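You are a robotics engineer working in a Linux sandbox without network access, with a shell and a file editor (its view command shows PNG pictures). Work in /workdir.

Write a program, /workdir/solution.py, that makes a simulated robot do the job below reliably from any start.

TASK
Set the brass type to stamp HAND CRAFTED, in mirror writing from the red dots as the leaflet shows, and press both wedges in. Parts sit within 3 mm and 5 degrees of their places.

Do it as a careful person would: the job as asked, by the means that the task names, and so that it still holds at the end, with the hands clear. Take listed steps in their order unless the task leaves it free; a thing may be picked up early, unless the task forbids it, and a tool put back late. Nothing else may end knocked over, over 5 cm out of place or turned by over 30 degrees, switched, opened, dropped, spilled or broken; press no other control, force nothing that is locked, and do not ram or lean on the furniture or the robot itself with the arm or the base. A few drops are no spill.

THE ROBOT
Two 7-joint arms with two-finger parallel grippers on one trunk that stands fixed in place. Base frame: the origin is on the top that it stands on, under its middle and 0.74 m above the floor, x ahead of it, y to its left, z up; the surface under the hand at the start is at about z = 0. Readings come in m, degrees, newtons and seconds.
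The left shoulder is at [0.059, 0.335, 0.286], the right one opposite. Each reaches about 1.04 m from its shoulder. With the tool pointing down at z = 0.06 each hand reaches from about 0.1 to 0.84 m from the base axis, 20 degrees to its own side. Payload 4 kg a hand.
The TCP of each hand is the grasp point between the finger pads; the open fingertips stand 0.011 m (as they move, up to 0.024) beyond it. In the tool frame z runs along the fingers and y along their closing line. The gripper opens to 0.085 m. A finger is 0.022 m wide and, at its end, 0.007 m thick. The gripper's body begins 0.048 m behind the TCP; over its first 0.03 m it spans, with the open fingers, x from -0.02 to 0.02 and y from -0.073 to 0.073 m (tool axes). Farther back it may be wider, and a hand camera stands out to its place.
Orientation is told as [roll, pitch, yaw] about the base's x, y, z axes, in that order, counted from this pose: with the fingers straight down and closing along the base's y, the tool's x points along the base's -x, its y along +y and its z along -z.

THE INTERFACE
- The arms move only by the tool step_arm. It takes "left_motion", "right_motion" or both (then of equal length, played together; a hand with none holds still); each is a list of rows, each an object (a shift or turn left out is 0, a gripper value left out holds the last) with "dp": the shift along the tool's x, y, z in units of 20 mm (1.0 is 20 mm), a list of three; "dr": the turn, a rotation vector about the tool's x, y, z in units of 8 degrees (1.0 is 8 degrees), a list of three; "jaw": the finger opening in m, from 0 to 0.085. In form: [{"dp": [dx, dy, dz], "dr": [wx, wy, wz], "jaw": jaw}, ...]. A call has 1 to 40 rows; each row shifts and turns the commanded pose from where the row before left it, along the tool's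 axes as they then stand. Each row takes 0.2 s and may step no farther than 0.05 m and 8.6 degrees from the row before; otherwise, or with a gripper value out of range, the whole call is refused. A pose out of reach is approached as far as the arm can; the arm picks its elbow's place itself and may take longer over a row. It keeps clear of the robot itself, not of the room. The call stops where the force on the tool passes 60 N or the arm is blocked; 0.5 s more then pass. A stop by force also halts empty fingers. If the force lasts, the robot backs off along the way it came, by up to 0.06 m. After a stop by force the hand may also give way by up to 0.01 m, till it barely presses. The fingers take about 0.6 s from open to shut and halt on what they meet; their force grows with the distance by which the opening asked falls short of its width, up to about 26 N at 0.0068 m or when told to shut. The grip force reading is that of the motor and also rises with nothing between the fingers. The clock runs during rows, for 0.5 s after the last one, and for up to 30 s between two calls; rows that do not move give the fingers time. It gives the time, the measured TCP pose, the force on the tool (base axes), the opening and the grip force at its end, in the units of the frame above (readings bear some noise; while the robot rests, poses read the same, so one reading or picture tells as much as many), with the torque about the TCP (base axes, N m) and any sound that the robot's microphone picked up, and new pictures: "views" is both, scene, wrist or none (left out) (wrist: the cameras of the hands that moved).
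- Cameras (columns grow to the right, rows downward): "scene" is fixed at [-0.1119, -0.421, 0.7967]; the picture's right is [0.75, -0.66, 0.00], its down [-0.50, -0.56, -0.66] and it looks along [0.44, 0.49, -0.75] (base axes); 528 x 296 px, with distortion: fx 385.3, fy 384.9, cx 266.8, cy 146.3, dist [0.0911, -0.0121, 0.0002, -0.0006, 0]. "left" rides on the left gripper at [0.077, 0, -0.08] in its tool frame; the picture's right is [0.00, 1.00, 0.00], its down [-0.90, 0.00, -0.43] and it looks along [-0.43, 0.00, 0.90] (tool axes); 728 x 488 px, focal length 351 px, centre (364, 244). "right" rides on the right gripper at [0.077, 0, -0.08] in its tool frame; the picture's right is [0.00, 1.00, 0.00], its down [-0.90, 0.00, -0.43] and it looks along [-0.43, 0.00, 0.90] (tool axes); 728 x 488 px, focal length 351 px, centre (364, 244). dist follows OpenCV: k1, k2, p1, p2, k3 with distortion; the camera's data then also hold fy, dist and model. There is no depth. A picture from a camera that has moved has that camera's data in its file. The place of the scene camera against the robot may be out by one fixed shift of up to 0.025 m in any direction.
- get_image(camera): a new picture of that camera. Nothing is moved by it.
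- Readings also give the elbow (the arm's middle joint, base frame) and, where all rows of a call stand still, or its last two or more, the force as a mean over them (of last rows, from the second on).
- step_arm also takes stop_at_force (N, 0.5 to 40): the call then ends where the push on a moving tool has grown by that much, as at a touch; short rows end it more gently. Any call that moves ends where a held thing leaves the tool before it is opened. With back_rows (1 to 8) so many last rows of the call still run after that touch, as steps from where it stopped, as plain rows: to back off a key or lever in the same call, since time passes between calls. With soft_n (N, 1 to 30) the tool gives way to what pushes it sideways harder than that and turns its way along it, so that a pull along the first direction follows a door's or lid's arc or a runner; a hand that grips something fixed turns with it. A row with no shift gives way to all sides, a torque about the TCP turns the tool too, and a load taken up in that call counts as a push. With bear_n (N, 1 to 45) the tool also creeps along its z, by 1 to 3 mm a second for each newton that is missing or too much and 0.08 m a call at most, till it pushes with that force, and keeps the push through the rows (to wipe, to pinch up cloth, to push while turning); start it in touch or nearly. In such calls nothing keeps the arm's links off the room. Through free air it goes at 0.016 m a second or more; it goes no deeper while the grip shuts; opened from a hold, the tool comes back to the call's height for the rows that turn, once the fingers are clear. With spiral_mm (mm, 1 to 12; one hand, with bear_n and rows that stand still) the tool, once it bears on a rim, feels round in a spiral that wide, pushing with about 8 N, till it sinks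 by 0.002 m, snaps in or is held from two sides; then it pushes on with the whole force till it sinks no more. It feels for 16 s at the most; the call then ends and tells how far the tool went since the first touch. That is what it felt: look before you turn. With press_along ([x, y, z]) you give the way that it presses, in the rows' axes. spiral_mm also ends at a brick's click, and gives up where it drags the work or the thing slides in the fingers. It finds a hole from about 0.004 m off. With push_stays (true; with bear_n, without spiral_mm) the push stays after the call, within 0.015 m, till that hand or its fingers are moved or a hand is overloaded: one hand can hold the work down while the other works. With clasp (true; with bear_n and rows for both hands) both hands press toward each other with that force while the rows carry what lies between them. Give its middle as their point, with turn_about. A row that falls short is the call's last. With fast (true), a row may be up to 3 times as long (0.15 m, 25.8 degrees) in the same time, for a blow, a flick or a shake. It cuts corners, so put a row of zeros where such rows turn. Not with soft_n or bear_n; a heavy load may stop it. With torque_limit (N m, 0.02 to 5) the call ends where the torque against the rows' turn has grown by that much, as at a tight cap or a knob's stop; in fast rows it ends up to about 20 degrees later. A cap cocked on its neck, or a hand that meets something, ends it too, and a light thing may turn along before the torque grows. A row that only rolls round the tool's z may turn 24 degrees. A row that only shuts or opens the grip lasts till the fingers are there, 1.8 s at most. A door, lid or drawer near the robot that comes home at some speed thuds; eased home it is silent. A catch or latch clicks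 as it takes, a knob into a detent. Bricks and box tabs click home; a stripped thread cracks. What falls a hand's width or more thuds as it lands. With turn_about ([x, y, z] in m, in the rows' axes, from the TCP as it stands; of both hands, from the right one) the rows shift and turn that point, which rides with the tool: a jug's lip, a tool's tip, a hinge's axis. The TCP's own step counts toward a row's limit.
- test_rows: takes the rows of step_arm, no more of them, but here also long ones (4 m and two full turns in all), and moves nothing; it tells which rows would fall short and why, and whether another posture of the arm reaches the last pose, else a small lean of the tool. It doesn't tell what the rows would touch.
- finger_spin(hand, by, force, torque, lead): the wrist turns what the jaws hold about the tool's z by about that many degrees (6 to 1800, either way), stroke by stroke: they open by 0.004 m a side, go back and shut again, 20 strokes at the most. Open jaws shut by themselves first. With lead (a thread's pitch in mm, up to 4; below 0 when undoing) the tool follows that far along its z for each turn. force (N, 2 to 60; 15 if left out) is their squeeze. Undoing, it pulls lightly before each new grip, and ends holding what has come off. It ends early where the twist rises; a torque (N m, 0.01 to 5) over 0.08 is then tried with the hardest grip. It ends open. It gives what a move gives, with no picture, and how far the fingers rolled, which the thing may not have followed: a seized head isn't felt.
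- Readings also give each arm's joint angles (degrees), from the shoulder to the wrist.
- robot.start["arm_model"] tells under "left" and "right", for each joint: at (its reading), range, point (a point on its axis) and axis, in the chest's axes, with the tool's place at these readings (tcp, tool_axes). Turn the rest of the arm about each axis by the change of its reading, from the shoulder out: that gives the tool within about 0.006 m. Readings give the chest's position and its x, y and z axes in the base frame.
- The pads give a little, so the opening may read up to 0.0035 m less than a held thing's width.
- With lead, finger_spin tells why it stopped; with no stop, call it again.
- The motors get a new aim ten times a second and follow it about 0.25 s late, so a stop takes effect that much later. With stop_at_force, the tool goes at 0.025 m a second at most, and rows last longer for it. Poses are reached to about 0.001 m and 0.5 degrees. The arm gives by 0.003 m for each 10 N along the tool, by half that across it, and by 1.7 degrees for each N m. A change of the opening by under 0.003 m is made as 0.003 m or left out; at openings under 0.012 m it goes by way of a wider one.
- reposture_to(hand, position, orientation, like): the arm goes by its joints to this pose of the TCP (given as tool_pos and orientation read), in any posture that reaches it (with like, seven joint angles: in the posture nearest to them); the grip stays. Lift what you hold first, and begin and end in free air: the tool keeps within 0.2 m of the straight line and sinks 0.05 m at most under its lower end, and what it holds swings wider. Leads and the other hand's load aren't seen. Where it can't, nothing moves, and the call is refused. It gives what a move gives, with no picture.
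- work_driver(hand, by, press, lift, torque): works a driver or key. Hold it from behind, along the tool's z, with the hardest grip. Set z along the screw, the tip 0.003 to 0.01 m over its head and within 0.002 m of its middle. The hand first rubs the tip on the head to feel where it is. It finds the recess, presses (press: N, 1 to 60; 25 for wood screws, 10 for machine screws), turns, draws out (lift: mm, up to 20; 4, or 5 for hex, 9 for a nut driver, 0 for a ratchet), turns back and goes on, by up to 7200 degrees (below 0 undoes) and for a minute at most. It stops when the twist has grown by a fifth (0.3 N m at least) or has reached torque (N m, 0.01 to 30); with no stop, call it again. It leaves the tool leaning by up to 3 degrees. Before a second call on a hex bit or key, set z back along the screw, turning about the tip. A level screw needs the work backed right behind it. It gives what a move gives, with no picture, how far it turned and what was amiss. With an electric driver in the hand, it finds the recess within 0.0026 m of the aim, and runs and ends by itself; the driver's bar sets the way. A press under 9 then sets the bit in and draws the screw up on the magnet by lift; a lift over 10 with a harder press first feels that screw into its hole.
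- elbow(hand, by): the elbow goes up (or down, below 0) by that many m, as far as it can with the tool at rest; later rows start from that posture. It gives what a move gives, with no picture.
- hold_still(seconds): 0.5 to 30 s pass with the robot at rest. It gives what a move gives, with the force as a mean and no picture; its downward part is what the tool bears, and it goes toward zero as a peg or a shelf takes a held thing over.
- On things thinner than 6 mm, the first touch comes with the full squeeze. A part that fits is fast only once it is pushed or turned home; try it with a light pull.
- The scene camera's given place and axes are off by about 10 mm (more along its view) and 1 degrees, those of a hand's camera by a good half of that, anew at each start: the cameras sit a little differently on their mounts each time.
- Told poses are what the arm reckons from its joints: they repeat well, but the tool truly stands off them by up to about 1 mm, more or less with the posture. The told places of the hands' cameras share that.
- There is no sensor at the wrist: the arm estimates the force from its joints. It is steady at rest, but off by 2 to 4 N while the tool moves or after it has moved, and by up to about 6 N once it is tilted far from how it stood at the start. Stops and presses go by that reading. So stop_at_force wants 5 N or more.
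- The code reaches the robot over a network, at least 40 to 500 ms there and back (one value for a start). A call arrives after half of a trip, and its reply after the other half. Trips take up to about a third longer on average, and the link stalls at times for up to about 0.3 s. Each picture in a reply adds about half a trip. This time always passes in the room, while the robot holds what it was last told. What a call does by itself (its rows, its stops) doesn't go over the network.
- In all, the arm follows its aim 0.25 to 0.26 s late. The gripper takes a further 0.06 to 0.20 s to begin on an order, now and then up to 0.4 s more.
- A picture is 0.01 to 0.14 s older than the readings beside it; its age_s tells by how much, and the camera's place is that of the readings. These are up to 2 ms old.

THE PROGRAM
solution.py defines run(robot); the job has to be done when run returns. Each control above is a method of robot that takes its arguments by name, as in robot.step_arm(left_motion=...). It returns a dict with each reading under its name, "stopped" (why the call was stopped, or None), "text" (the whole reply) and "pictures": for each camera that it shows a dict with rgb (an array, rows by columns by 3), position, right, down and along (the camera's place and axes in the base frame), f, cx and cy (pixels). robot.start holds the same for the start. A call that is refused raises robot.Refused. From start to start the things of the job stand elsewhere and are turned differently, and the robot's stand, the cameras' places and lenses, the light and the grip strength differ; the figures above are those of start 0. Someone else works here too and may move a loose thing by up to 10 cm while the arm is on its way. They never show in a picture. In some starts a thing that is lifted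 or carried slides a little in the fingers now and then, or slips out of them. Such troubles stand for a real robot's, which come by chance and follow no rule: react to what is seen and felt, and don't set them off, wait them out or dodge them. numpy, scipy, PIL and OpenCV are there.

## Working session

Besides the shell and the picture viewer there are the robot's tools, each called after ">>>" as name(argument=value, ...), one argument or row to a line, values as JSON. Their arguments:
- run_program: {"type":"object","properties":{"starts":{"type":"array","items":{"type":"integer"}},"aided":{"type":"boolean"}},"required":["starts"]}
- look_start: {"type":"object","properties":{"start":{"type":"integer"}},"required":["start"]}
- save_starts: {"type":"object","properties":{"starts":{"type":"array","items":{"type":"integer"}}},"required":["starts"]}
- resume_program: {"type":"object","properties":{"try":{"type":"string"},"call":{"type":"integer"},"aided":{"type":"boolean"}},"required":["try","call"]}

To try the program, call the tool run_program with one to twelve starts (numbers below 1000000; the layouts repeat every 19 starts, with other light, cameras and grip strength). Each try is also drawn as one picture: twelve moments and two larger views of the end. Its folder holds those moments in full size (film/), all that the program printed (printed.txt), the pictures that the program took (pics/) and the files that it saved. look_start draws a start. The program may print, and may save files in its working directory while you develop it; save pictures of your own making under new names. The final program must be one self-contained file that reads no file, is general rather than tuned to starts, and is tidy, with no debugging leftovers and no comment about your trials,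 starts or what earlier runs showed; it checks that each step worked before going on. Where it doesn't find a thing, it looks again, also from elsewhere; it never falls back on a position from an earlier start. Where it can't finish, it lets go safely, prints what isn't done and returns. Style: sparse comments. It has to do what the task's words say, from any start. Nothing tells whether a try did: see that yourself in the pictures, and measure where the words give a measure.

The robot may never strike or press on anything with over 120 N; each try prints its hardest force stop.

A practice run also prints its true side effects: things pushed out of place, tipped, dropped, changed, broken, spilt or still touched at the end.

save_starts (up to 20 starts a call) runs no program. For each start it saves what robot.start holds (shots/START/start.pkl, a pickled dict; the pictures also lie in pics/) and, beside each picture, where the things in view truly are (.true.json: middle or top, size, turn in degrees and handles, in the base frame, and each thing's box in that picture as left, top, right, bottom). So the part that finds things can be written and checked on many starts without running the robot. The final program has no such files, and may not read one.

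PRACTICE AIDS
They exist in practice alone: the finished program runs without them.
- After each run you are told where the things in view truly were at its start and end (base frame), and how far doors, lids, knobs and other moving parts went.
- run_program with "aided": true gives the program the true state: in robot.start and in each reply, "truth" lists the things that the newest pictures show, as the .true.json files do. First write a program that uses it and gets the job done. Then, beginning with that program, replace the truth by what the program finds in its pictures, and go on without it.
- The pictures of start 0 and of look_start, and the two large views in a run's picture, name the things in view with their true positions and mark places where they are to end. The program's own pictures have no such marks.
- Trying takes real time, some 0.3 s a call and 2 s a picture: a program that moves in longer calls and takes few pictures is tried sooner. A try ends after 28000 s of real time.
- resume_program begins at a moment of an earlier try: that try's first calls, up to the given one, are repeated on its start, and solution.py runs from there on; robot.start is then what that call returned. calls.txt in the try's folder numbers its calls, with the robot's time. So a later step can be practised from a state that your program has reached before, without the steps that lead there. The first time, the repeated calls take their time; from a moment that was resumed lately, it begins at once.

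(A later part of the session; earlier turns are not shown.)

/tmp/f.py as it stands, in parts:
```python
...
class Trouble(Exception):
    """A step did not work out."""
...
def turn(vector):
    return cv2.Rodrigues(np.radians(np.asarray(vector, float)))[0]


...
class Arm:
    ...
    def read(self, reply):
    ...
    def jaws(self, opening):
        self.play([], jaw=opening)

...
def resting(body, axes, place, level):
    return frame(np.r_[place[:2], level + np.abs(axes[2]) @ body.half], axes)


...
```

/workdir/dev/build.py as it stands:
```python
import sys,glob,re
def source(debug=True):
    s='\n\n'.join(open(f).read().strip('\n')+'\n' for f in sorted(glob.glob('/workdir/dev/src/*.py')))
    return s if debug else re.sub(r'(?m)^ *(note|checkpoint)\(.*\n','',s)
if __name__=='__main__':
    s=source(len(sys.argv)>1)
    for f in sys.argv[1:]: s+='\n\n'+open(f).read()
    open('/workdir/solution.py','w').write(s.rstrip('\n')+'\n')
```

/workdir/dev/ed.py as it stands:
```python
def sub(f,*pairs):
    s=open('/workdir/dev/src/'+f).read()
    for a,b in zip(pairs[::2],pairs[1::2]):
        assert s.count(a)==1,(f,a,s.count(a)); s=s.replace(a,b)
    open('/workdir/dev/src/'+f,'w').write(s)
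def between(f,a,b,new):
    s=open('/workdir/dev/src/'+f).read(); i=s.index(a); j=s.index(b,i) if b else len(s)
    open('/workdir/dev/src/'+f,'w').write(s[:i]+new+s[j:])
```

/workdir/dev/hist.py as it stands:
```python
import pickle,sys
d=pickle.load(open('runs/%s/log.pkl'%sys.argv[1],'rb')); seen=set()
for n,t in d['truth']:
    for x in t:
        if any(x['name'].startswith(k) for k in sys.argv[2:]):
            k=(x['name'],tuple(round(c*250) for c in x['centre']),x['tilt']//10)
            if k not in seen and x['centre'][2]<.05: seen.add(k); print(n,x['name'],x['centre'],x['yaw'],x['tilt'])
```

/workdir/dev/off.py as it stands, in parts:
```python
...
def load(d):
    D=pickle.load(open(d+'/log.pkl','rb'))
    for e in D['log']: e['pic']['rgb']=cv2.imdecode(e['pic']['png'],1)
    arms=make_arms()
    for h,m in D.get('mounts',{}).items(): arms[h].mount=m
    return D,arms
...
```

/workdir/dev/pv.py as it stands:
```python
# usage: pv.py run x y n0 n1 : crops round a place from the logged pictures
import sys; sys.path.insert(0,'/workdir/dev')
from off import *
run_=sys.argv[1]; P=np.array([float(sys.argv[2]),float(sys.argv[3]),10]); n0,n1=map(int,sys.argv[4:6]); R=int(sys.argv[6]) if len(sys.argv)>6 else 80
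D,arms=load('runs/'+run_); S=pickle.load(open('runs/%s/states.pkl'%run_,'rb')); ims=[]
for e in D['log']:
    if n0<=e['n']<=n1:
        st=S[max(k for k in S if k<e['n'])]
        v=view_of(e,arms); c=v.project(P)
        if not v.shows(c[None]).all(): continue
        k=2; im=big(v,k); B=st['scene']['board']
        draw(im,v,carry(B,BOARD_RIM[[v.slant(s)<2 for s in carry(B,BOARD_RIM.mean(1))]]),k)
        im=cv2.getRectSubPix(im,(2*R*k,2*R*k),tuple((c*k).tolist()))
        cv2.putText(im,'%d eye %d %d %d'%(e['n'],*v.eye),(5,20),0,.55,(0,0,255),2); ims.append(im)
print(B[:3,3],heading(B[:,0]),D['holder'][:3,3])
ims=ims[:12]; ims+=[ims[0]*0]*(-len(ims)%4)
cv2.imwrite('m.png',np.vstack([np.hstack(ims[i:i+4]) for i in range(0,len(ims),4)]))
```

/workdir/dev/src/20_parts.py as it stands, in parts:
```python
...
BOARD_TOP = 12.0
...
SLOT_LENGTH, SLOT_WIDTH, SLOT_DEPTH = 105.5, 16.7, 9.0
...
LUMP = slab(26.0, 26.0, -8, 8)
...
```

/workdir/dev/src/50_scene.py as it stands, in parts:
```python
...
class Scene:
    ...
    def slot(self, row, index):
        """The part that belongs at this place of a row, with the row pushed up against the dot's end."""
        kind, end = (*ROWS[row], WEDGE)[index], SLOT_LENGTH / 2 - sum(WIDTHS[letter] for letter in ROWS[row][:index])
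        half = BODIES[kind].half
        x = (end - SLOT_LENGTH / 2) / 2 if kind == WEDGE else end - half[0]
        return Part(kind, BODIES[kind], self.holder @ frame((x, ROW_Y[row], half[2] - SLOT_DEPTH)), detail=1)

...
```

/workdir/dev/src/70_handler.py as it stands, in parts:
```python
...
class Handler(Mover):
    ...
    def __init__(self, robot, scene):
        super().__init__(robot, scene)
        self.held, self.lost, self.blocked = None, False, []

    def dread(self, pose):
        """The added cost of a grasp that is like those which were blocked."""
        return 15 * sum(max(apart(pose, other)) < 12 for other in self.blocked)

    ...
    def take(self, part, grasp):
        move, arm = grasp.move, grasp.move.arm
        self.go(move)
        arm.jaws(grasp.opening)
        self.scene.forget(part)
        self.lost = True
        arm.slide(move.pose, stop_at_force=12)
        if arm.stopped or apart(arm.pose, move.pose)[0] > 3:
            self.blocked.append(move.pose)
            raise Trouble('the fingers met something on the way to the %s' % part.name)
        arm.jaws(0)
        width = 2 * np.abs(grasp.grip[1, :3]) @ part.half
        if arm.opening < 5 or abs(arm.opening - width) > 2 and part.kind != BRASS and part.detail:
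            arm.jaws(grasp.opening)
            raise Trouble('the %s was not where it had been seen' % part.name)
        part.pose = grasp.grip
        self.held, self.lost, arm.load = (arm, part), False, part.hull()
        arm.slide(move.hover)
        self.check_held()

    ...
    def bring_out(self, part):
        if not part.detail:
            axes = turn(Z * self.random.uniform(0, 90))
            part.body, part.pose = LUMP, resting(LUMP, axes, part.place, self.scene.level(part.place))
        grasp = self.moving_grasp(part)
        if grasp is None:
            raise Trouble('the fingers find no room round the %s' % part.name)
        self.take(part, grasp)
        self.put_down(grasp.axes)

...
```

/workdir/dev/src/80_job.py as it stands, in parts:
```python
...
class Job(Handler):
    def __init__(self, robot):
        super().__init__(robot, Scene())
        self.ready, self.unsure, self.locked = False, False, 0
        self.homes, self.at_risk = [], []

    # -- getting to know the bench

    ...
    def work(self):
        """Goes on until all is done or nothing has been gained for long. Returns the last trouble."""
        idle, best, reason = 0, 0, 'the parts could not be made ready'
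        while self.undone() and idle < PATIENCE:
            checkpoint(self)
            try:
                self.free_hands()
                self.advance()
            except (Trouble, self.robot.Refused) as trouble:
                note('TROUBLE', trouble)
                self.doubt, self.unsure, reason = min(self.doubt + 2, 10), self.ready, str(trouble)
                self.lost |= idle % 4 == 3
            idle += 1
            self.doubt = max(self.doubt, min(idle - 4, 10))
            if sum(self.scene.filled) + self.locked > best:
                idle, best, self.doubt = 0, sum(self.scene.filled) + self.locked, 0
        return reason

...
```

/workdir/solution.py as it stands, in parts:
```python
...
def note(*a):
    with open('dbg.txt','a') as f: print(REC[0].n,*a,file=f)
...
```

>>> resume_program(
  try="027_start38",
  call=79,
  aided=true,
)

```text
start 38: the program ran to its end; ended at 2890 s after 1095 calls; force stops 0; side effects: none; picture: runs/028_start38/film.png
truly, at the start (base frame, m): diamond type block middle [0.368, 0.219, 0.023], turned 14.0 degrees; letter h type block middle [0.402, -0.299, 0.023], turned 125.0 degrees; letter a type block middle [0.249, 0.121, 0.023], turned -37.0 degrees; letter n type block middle [0.147, -0.12, 0.011], turned 15.0 degrees; letter d type block middle [0.331, 0.107, 0.023], turned -108.0 degrees; diamond type block middle [0.382, 0.294, 0.023], turned 57.0 degrees; letter c type block middle [0.244, 0.208, 0.023], turned -143.0 degrees; letter r type block middle [0.218, -0.097, 0.023], turned 29.0 degrees; letter a type block middle [0.397, -0.166, 0.023], turned 79.0 degrees; letter f type block middle [0.393, -0.243, 0.023], turned -130.0 degrees; letter t type block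 middle [0.248, -0.139, 0.023], turned 146.0 degrees; letter e type block middle [0.165, -0.03, 0.011], turned 175.0 degrees; letter d type block middle [0.249, 0.05, 0.023], turned -86.0 degrees; locking wedge middle [0.335, -0.227, 0.018], turned -170.0 degrees; locking wedge middle [0.155, -0.169, 0.006], turned -73.0 degrees; type leaflet middle [0.616, -0.04, 0.133], turned -92.0 degrees
truly, at the end (base frame, m): diamond type block middle [0.352, -0.078, 0.034], turned -90.0 degrees; letter h type block middle [0.352, -0.062, 0.034], turned 90.0 degrees; letter a type block middle [0.352, -0.049, 0.034], turned -90.0 degrees; letter n type block middle [0.352, -0.035, 0.034], turned 90.0 degrees; letter d type block middle [0.352, -0.022, 0.034], turned -90.0 degrees; diamond type block middle [0.352, -0.006, 0.034], turned 90.0 degrees; letter c type block middle [0.308, -0.081, 0.034], turned -90.0 degrees; letter r type block middle [0.308, -0.067, 0.034], turned -90.0 degrees; letter a type block middle [0.308, -0.053, 0.034], turned -90.0 degrees; letter f type block middle [0.308, -0.041, 0.034], turned -90.0 degrees; letter t type block middle [0.308, -0.028, 0.034], turned -90.0 degrees; letter e type block middle [0.308, -0.016, 0.034], turned -90.0 degrees; letter d type block middle [0.308, -0.003, 0.034], turned -90.0 degrees; locking wedge middle [0.352, 0.011, 0.033], turned 90.0 degrees; locking wedge middle [0.308, 0.011, 0.033], turned 90.0 degrees; letter b type block middle [0.29, 0.232, 0.023], turned -90.0 degrees
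Both rows are set and wedged.
```

```bash
cd /workdir; grep -E "TEST|TROUBLE|----|inspected|STOP" runs/028_start38/dbg.txt | sed 's/array//g; s/  */ /g; s/ cpu.*//' | cut -c1-110
```

```text
79 ---- t 183.6 [2, 0] 0
82 inspected A ('A', ([ 397.2, -166.7, 23. ]), ([0., 0., 1.]), 0.99)
90 TEST DROP (0, 2) A -5 4 10
92 TROUBLE test drop
92 ---- t 211.9 [2, 0] 0
105 inspected A ('brass', ([338.8, -9. , 38.8]), ([-0.8, 0.7, 0. ]), 0.73)
119 ---- t 282.0 [2, 0] 0
124 inspected A ('A', ([249.4, 120.5, 23. ]), ([0., 0., 1.]), 0.98)
139 ---- t 315.2 [3, 0] 0
142 inspected N ('N', ([ 146.2, -120.7, 11. ]), ([0., 0., 1.]), 0.97)
157 ---- t 350.5 [4, 0] 0
160 inspected D ('D', ([248.9, 48.7, 23. ]), ([0., 0., 1.]), 0.98)
168 TEST DROP (0, 4) D 22 -3 0
170 TROUBLE test drop
170 ---- t 371.7 [4, 0] 0
198 inspected A None
198 ---- t 443.1 [2, 0] 0
228 inspected A ('brass', ([347.9, -35.5, 40. ]), ([0.9, 0.4, 0. ]), 0.34)
233 TROUBLE the fingers met something on the way to the block
233 ---- t 539.9 [2, 0] 0
250 inspected D ('brass', ([309. , -41.6, 34. ]), ([-0., -0., -1.]), 0.28)
255 TROUBLE the block was not where it had been seen
255 ---- t 610.5 [4, 0] 0
275 inspected D ('brass', ([309.7, -50.9, 34. ]), ([ 0., -0., -1.]), 0.34)
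280 TROUBLE the block was not where it had been seen
280 ---- t 705.2 [4, 0] 0
296 inspected D ('brass', ([310.9, -52.1, 41.7]), ([-0.3, 1. , 0. ]), 0.29)
301 TROUBLE the block was not where it had been seen
301 ---- t 773.4 [4, 0] 0
320 inspected D ('brass', ([309.7, -65.8, 32.7]), ([-0.1, -1. , 0. ]), 0.33)
325 TROUBLE the block was not where it had been seen
325 ---- t 849.5 [4, 0] 0
342 inspected D ('brass', ([308.7, -55.3, 32.7]), ([-0., -1., 0.]), 0.37)
347 TROUBLE the block was not where it had been seen
347 ---- t 922.2 [4, 0] 0
367 inspected D ('brass', ([310.9, -48.1, 31. ]), ([0.8, 0.6, 0. ]), 0.29)
380 ---- t 1019.3 [4, 0] 0
383 inspected D ('D', ([331.4, 106.5, 23. ]), ([0., 0., 1.]), 0.97)
398 ---- t 1047.5 [5, 0] 0
401 inspected * ('*', ([382.9, 293.3, 23. ]), ([0., 0., 1.]), 0.99)
416 ---- t 1082.2 [6, 0] 0
423 inspected wedge ('wedge', ([ 334.5, -227.2, 18. ]), ([1. , 0.2, 0. ]), 0.76)
439 ---- t 1138.7 [6, 0] 0
447 inspected wedge ('wedge', ([ 349.9, -155.6, 22.5]), ([0., 0., 1.]), 0.82)
455 TEST DROP (0, 6) wedge 0 -14 10
457 TROUBLE test drop
457 ---- t 1180.5 [6, 0] 0
469 inspected wedge ('wedge', ([339.1, 43.9, 22.5]), ([-0., 0., -1.]), 0.66)
483 ---- t 1248.3 [6, 0] 0
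486 inspected wedge ('wedge', ([ 390.1, -174.4, 18. ]), ([ 0.9, -0.5, 0. ]), 0.75)
501 ---- t 1299.3 [6, 0] 0
508 inspected wedge ('wedge', ([ 370.1, -195.7, 22.5]), ([0., 0., 1.]), 0.8)
523 ---- t 1342.4 [7, 0] 0
535 ---- t 1362.8 [7, 0] 1
538 inspected C ('C', ([244.8, 207.2, 23. ]), ([0., 0., 1.]), 0.99)
569 ---- t 1435.8 [7, 1] 1
572 inspected R ('R', ([218.2, -97.6, 23. ]), ([0., 0., 1.]), 0.97)
583 TEST DROP (1, 1) R -20 6 15
585 TROUBLE test drop
585 ---- t 1469.6 [7, 1] 1
602 inspected R ('brass', ([309.5, -16.6, 31. ]), ([0.2, 1. , 0. ]), 0.34)
607 TROUBLE the block was not where it had been seen
607 ---- t 1549.8 [7, 1] 1
626 inspected R ('brass', ([311.7, -11. , 32.7]), ([-0.1, 1. , 0. ]), 0.35)
635 TROUBLE the block was not where it had been seen
635 ---- t 1637.9 [7, 1] 1
669 inspected R ('brass', ([306.7, -20.2, 31. ]), ([ 0., -1., 0.]), 0.72)
680 ---- t 1773.9 [7, 1] 1
687 inspected R ('brass', ([232.5, 66.7, 18.2]), ([-0.5, -0.9, 0. ]), 0.81)
699 ---- t 1829.9 [7, 1] 1
703 inspected R ('D', ([271.7, 124.4, 23. ]), ([0., 0., 1.]), 0.98)
703 ---- t 1844.9 [7, 1] 1
707 inspected R ('brass', ([331.7, 84. , 20. ]), ([0., 1., 0.]), 0.78)
723 ---- t 1898.4 [7, 1] 1
729 inspected R ('R', ([372.4, 225. , 23. ]), ([0., 0., 1.]), 0.99)
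744 ---- t 1942.7 [7, 2] 1
747 inspected A ('A', ([390.7, 143.1, 23. ]), ([0., 0., 1.]), 0.99)
762 ---- t 1971.0 [7, 3] 1
765 inspected F ('F', ([ 392.8, -243.3, 23. ]), ([0., 0., 1.]), 0.97)
773 TEST DROP (1, 3) F 5 22 10
775 TROUBLE test drop
775 ---- t 2000.0 [7, 3] 1
783 inspected F ('brass', ([329.7, -9.1, 38.2]), ([0.3, 1. , 0. ]), 0.68)
794 ---- t 2050.5 [7, 3] 1
797 inspected F ('brass', ([231.2, 25. , 18.2]), ([0.3, 1. , 0. ]), 0.64)
812 ---- t 2091.3 [7, 3] 1
819 inspected F ('F', ([231.2, 85.3, 23. ]), ([0., 0., 1.]), 0.98)
834 ---- t 2128.0 [7, 4] 1
838 inspected T ('T', ([ 248.1, -140.2, 23. ]), ([0., 0., 1.]), 0.99)
856 ---- t 2174.4 [7, 5] 1
859 inspected E ('E', ([165. , -31.3, 11. ]), ([0., 0., 1.]), 0.98)
867 TEST DROP (1, 5) E 10 40 0
869 TROUBLE test drop
869 ---- t 2201.4 [7, 5] 1
900 inspected E None
900 ---- t 2266.5 [7, 5] 1
932 inspected E None
932 ---- t 2334.5 [7, 5] 1
964 inspected E ('brass', ([344.9, -18. , 43. ]), ([ 0., 0., -1.]), 0)
964 TROUBLE the fingers find no room round the block
964 ---- t 2424.2 [7, 5] 1
987 inspected E None
987 ---- t 2485.8 [7, 5] 1
1018 inspected E ('brass', ([337.4, -20.2, 40. ]), ([0., 0., 1.]), 0.0)
1034 ---- t 2605.4 [7, 5] 1
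1037 inspected E None
1037 ---- t 2612.2 [7, 5] 1
1040 inspected E ('E', ([380.3, 103.9, 23. ]), ([0., 0., 1.]), 0.98)
1055 ---- t 2643.3 [7, 6] 1
1058 inspected D ('D', ([271.5, 124.3, 23. ]), ([0., 0., 1.]), 0.97)
1076 ---- t 2681.5 [7, 7] 1
1082 inspected wedge ('wedge', ([ 154.3, -169.9, 6. ]), ([-0.3, 1. , 0. ]), 0.74)
1097 ---- t 2733.8 [7, 7] 1
1103 inspected wedge ('wedge', ([ 410. , -155.7, 22.5]), ([0., 0., 1.]), 0.79)
1111 TEST DROP (1, 7) wedge 3 0 15
1113 TROUBLE test drop
1113 ---- t 2763.4 [7, 7] 1
1121 inspected wedge ('wedge', ([246. , 3.3, 20. ]), ([0.9, 0.5, 0. ]), 0.81)
1137 ---- t 2822.7 [7, 7] 1
1143 inspected wedge ('wedge', ([410.9, 64.4, 22.5]), ([0., 0., 1.]), 0.8)
1158 ---- t 2861.0 [7, 8] 1
1170 ---- t 2880.9 [7, 8] 2
1173 inspected O ('O', ([ 289.8, -159.2, 23. ]), ([0., 0., 1.]), 0.97)
```

```bash
cd /workdir && python3 - <<'E'
import pickle,numpy as np
D=pickle.load(open('runs/028_start38/log.pkl','rb'))
last={}
for n,t in D['truth']:
    if not(168<=n<=380 or 583<=n<=680 or 867<=n<=1034): continue
    for k,q in enumerate(t):
        c=np.array(q['centre'])*1000
        if abs(c[0]-330)<50 and abs(c[1]+35)<70 and 'holder' not in q['name'] and (q['tilt']>3 or c[2]>35.5):
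            key=q['name'][:9]; v=(c.round().tolist(),q['tilt'])
            if last.get(key)!=v: print(n,key,v,q.get('yaw',q.get('turn')))
            last[key]=v
E
for n in 231 232 233 253 254 278 279 299 300 323 324 345 346 605 606 633 634; do grep "^$n " runs/028_start38/trace.txt | sed 's/q \[[^]]*\]//; s/  */ /g' | cut -c1-120; done
```

```text
168 letter d  ([349.0, -39.0, 73.0], 0) -89.0
169 letter d  ([349.0, -39.0, 56.0], 0) -93.0
223 letter d  ([349.0, -42.0, 56.0], 0) -82.0
233 letter d  ([311.0, -43.0, 36.0], 128) 180.0
254 letter d  ([310.0, -50.0, 36.0], 118) 180.0
255 letter d  ([310.0, -51.0, 36.0], 120) 180.0
279 letter d  ([310.0, -57.0, 36.0], 121) 180.0
280 letter d  ([310.0, -58.0, 36.0], 123) 180.0
300 letter d  ([310.0, -65.0, 36.0], 125) 180.0
301 letter d  ([310.0, -65.0, 36.0], 126) 180.0
324 letter d  ([310.0, -54.0, 36.0], 120) 180.0
325 letter d  ([310.0, -54.0, 36.0], 119) 180.0
345 letter d  ([310.0, -53.0, 36.0], 116) 180.0
346 letter d  ([310.0, -47.0, 36.0], 123) 180.0
347 letter d  ([310.0, -47.0, 36.0], 121) 180.0
371 letter d  ([312.0, -46.0, 39.0], 99) -121.0
372 letter d  ([312.0, -46.0, 69.0], 99) -121.0
583 letter r  ([314.0, -35.0, 72.0], 15) -91.0
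584 letter r  ([309.0, -14.0, 34.0], 90) 180.0
606 letter r  ([309.0, -12.0, 35.0], 88) 174.0
607 letter r  ([308.0, -12.0, 34.0], 90) 180.0
634 letter r  ([306.0, -18.0, 31.0], 90) -180.0
673 letter r  ([306.0, -19.0, 31.0], 91) -180.0
674 letter r  ([307.0, -20.0, 70.0], 91) -180.0
867 letter e  ([348.0, -21.0, 73.0], 0) -90.0
868 letter e  ([347.0, -19.0, 56.0], 0) -89.0
1025 letter e  ([348.0, -21.0, 56.0], 1) -93.0
1026 letter e  ([348.0, -21.0, 87.0], 1) -93.0
231 536.2 repo l [366.2 -28.4 89.8] [ 0 -35 -158] o 39.9 F [-1 -1 0] 
232 537.6 step l [366.3 -28.5 89.6] [ 0 -35 -158] o 24.8 F [-1 0 0] 
233 539.9 step l [368.1 -28.2 62.7] [ 0 -35 -158] o 24.8 F [1 1 5] 
253 607.5 step l [310.1 -26.3 60.3] [ 0 -28 -94] o 24.4 F [ 0 -1 0] 
254 608.7 step l [313.6 -25.6 64.2] [ 1 -28 -94] o 0.0 F [4 1 6] | letter d [-8. -2. 36.] t118 
278 701.5 step r [310.1 -35.8 60. ] [ 0 -28 -92] o 27.7 F [ 1 -1 1] 
279 702.9 step r [312.4 -33.6 65. ] [ 0 -28 -92] o 0.0 F [ 3 2 10] | letter d [-7. -2. 37.] t121 
299 770.5 step l [306.4 -37.2 60.1] [ 0 -28 -73] o 27.7 F [ 0 -2 1] 
300 772.0 step l [306.4 -37.2 60.1] [ 0 -28 -73] o 0.0 F [ 1 -1 0] | letter d [-13. -4. 34.] t125 
323 846.3 step l [309.1 -79. 59.8] [ 0 -28 86] o 27.7 F [-1 -2 3] 
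324 847.7 step l [310.7 -80. 64.4] [ 0 -28 86] o 0.0 F [ 2 -2 9] | letter d [-9. 3. 37.] t120 
345 919.0 step l [308.5 -68.8 60. ] [ 0 -28 89] o 24.1 F [ 0 -1 3] 
346 920.4 step l [311.1 -70.9 65.6] [ -1 -28 89] o 0.0 F [ 5 -2 10] | letter d [-7. 2. 37.] t123 
605 1546.2 step r [309.2 -18.6 57.6] [ 0 0 -100] o 24.4 F [0 0 1] 
606 1547.6 step r [310.4 -16.1 67.3] [ 0 1 -100] o 1.3 F [-4 -2 15] | letter r [ 3. -2. 32.] t88 
633 1635.1 step r [311.4 3. 59.8] [ 0 -35 -87] o 27.7 F [-1 0 1] 
634 1636.5 step r [310.7 2.8 60. ] [ 0 -35 -87] o 0.0 F [-3 1 0] | letter r [-0. -6. 36.] t90 
```

```bash
cd /workdir && python3 dev/pv.py 028_start38 325 -45 170 250 70
```

```text
[330.7  -35.52  12.  ] -90.19468164516073 [330.16 -36.37  32.  ]
```

View /workdir/m.png

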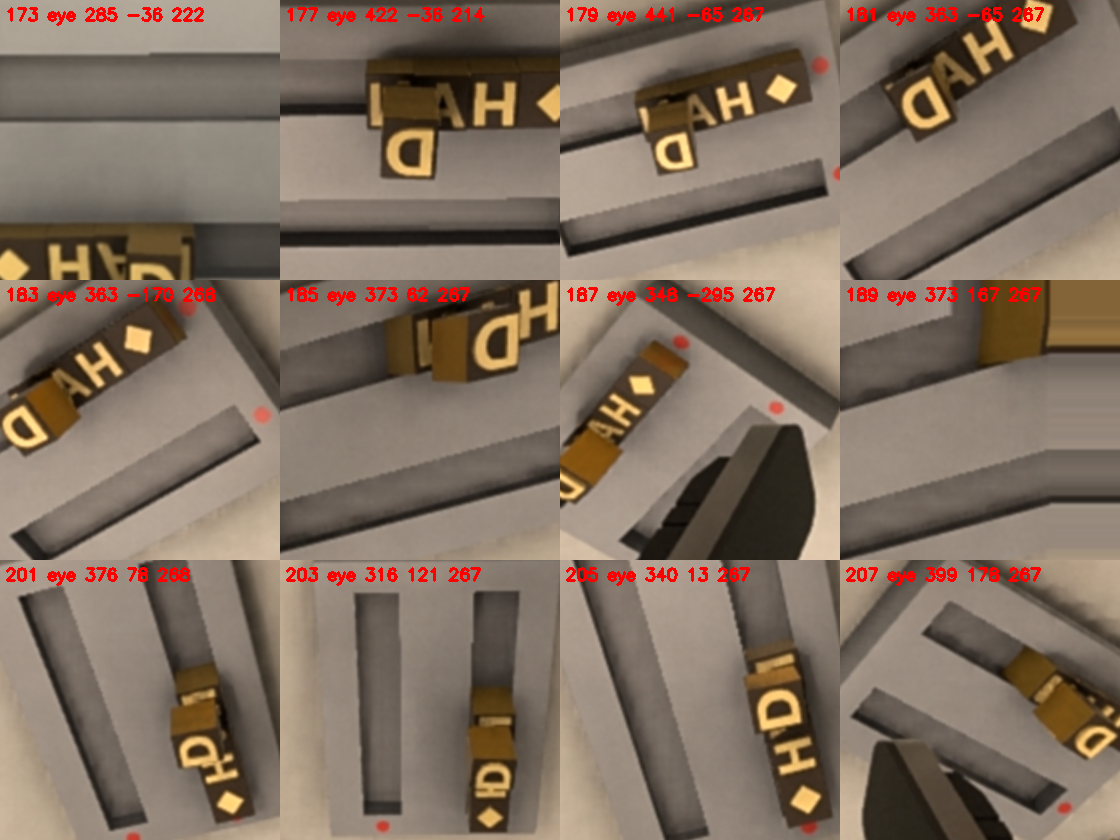

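```bash
cd /workdir && cat > /tmp/e2.py <<'E'
exec(open('/workdir/dev/ed.py').read())
sub('70_handler.py',
"""        if not part.detail:
            axes = turn(Z * self.random.uniform(0, 90))
            part.body, part.pose = LUMP, resting(LUMP, axes, part.place, self.scene.level(part.place))
""","""        \"\"\"Moves a part to a free spot. One that is unclear, or askew on the holder, is taken as a mere lump.\"\"\"
        level = self.scene.level(part.place)
        if not part.detail or level > BOARD_TOP and part.fit < 0.45:
            axes = turn(Z * self.random.uniform(0, 90))
            part.body, part.pose, part.detail = LUMP, resting(LUMP, axes, part.place, level), 0
""",
"""            arm.jaws(grasp.opening)
            raise Trouble('the %s was not where""","""            self.failed.append(move.pose)
            arm.jaws(grasp.opening)
            raise Trouble('the %s was not where""",
"self.blocked.append(move.pose)","self.failed.append(move.pose)",
"self.held, self.lost, self.blocked = None, False, []","self.held, self.lost, self.failed = None, False, []",
"like those which were blocked.","like those which failed.",
"for other in self.blocked)","for other in self.failed)")
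sub('50_scene.py',"half[2] - SLOT_DEPTH)), detail=1)","half[2] - SLOT_DEPTH)), 1, 1)")
E
python3 /tmp/e2.py && grep -n "blocked" dev/src/*; cat > dev/res.py <<'E'
RESUME=('028_start38',233)
def AFTER(job):
    undone=job.undone
    job.undone=lambda: [] if job.scene.filled[0]>=5 else undone()
E
python3 dev/build.py dev/rec.py dev/res.py; wc -l runs/028_start38/calls.txt; sed -n '233p' runs/028_start38/calls.txt; head -2 runs/028_start38/calls.txt
```

```text
1174 runs/028_start38/calls.txt
233 539.9 s step_arm
1 1.7 s step_arm
2 3.6 s step_arm
```

>>> resume_program(
  try="028_start38",
  call=233,
  aided=true,
)

```text
start 38: the program ran to its end; ended at 714 s after 68 calls; force stops 0; side effects: none; picture: runs/029_start38/film.png
truly, at the start (base frame, m): diamond type block middle [0.368, 0.219, 0.023], turned 14.0 degrees; letter h type block middle [0.402, -0.299, 0.023], turned 125.0 degrees; letter a type block middle [0.249, 0.121, 0.023], turned -37.0 degrees; letter n type block middle [0.147, -0.12, 0.011], turned 15.0 degrees; letter d type block middle [0.331, 0.107, 0.023], turned -108.0 degrees; diamond type block middle [0.382, 0.294, 0.023], turned 57.0 degrees; letter c type block middle [0.244, 0.208, 0.023], turned -143.0 degrees; letter r type block middle [0.218, -0.097, 0.023], turned 29.0 degrees; letter a type block middle [0.397, -0.166, 0.023], turned 79.0 degrees; letter f type block middle [0.393, -0.243, 0.023], turned -130.0 degrees; letter t type block middle [0.248, -0.139, 0.023], turned 146.0 degrees; letter e type block middle [0.165, -0.03, 0.011], turned 175.0 degrees; letter d type block middle [0.249, 0.05, 0.023], turned -86.0 degrees; locking wedge middle [0.335, -0.227, 0.018], turned -170.0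 degrees; locking wedge middle [0.155, -0.169, 0.006], turned -73.0 degrees; type leaflet middle [0.616, -0.04, 0.133], turned -92.0 degrees
truly, at the end (base frame, m): diamond type block middle [0.352, -0.078, 0.034], turned -90.0 degrees; letter h type block middle [0.352, -0.062, 0.034], turned 90.0 degrees; letter a type block middle [0.352, -0.049, 0.034], turned -90.0 degrees; letter n type block middle [0.352, -0.035, 0.034], turned 90.0 degrees; letter d type block middle [0.352, -0.022, 0.034], turned -90.0 degrees; diamond type block middle [0.382, 0.294, 0.023], turned 57.0 degrees; letter c type block middle [0.244, 0.208, 0.023], turned -143.0 degrees; letter r type block middle [0.218, -0.097, 0.023], turned 29.0 degrees; letter a type block middle [0.391, 0.144, 0.023], turned -65.0 degrees; letter f type block middle [0.393, -0.243, 0.023], turned -130.0 degrees; letter t type block middle [0.248, -0.139, 0.023], turned 146.0 degrees; letter e type block middle [0.165, -0.03, 0.011], turned 175.0 degrees; letter d type block middle [0.237, -0.038, 0.019], turned 162.0 degrees; locking wedge middle [0.335, -0.227, 0.018], turned -170.0 degrees; locking wedge middle [0.155, -0.169, 0.006], turned -73.0 degrees; letter b type block middle [0.29, 0.232, 0.023], turned -90.0 degrees
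Both rows are set and wedged.
```

```bash
cd /workdir; grep -E "TEST|TROUBLE|----|inspected|STOP" runs/029_start38/dbg.txt | sed 's/array//g; s/  */ /g; s/ cpu.*//' | cut -c1-110; python3 dev/hist.py 029_start38 'letter d' | tail -12; python3 dev/build.py && python3 dev/lint.py && grep -n "#" solution.py | grep -v -e "# ------" ; grep -n "note\|checkpoint\|open(\|truth\|print(" solution.py
```

```text
233 ---- t 539.9 [2, 0] 0
250 inspected D ('brass', ([312.2, -42.5, 40. ]), ([-0.7, 0.7, 0. ]), 0.29)
255 TROUBLE the block was not where it had been seen
255 ---- t 610.0 [4, 0] 0
270 inspected D ('brass', ([308.3, -40.9, 29.8]), ([-0.2, 1. , 0. ]), 0.28)
283 ---- t 680.6 [4, 0] 0
285 inspected D ('D', ([331.3, 105.7, 23. ]), ([0., 0., 1.]), 0.98)
234 letter d type block [0.331, 0.107, 0.023] -108.0 0
234 letter d type block [0.311, -0.043, 0.036] 180.0 128
254 letter d type block [0.31, -0.045, 0.037] 180.0 102
255 letter d type block [0.31, -0.044, 0.036] 180.0 115
277 letter d type block [0.233, -0.039, 0.045] -179.0 116
278 letter d type block [0.233, -0.038, 0.023] -179.0 116
282 letter d type block [0.237, -0.038, 0.019] 159.0 90
294 letter d type block [0.352, -0.017, 0.034] -90.0 0
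296 letter d type block [0.352, -0.022, 0.034] -90.0 0
undefined set()
once []
long [] lines 1699
179:# The frames of board and holder lie in their tops, with x toward the red dots.
192:# The type faces as seen from above, in tenths of a mm; * is the diamond.
749:# Until they have been seen, holder and leaflet are taken to be as near as they can be, and so are wall and shelf.
1389:    # -- getting to know the bench
1438:    # -- finding the next part
1523:    # -- setting
1643:    # -- the order of things
1692:                print('Could not clear the hands:', trouble)
1699:    print('Not done: %s (%s).' % ('; '.join(job.undone()), reason) if job.undone() else 'Both rows are set and wedged.')
```

```bash
cd /workdir && cat > /tmp/e3.py <<'E'
exec(open('/workdir/dev/ed.py').read())
sub('80_job.py',
"""        self.homes, self.at_risk = [], []
""","""        self.homes, self.at_risk = [], []
        self.troubles = (Trouble, robot.Refused, ValueError, cv2.error)
""",
"""            except (Trouble, self.robot.Refused) as trouble:
                note('TROUBLE', trouble)
""","""            except self.troubles as trouble:
                note('TROUBLE', trouble)
                print('Setback:', trouble)
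""",
"""            except (Trouble, self.robot.Refused) as trouble:
                print('Could""","""            except self.troubles as trouble:
                print('Could""")
E
python3 /tmp/e3.py && python3 dev/build.py && python3 dev/lint.py && python3 -c "import ast;ast.parse(open('solution.py').read())" && tail -45 solution.py && md5sum solution.py && cp solution.py dev/final_v1.py
```

```text
undefined set()
once []
long [] lines 1701
            self.recount(row)
        if self.lost:
            self.lost = False
            self.search(scene.is_complete)
        if row == len(ROWS):
            return self.restore(self.at_risk[0])
        if scene.filled[row] > len(ROWS[row]):
            return self.press(row)
        if self.fetch(self.pick_out(scene.next_slot(row)), scene.next_slot(row)):
            self.insert(row)

    def undone(self):
        return (['row %s is not set and wedged' % text for text in ROWS[self.locked:]]
                + ['the spare %s may be out of place' % home.name for home in self.at_risk])

    def work(self):
        """Goes on until all is done or nothing has been gained for long. Returns the last trouble."""
        idle, best, reason = 0, 0, 'the parts could not be made ready'
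        while self.undone() and idle < PATIENCE:
            try:
                self.free_hands()
                self.advance()
            except self.troubles as trouble:
                print('Setback:', trouble)
                self.doubt, self.unsure, reason = min(self.doubt + 2, 10), self.ready, str(trouble)
                self.lost |= idle % 4 == 3
            idle += 1
            self.doubt = max(self.doubt, min(idle - 4, 10))
            if sum(self.scene.filled) + self.locked > best:
                idle, best, self.doubt = 0, sum(self.scene.filled) + self.locked, 0
        return reason

    def finish(self):
        for step in (self.free_hands, *(functools.partial(self.park, arm) for arm in self.arms)):
            try:
                step()
            except self.troubles as trouble:
                print('Could not clear the hands:', trouble)


def run(robot):
    job = Job(robot)
    reason = job.work()
    job.finish()
    print('Not done: %s (%s).' % ('; '.join(job.undone()), reason) if job.undone() else 'Both rows are set and wedged.')
54e008c0b45eeb31840047d8d12366ce  solution.py
```

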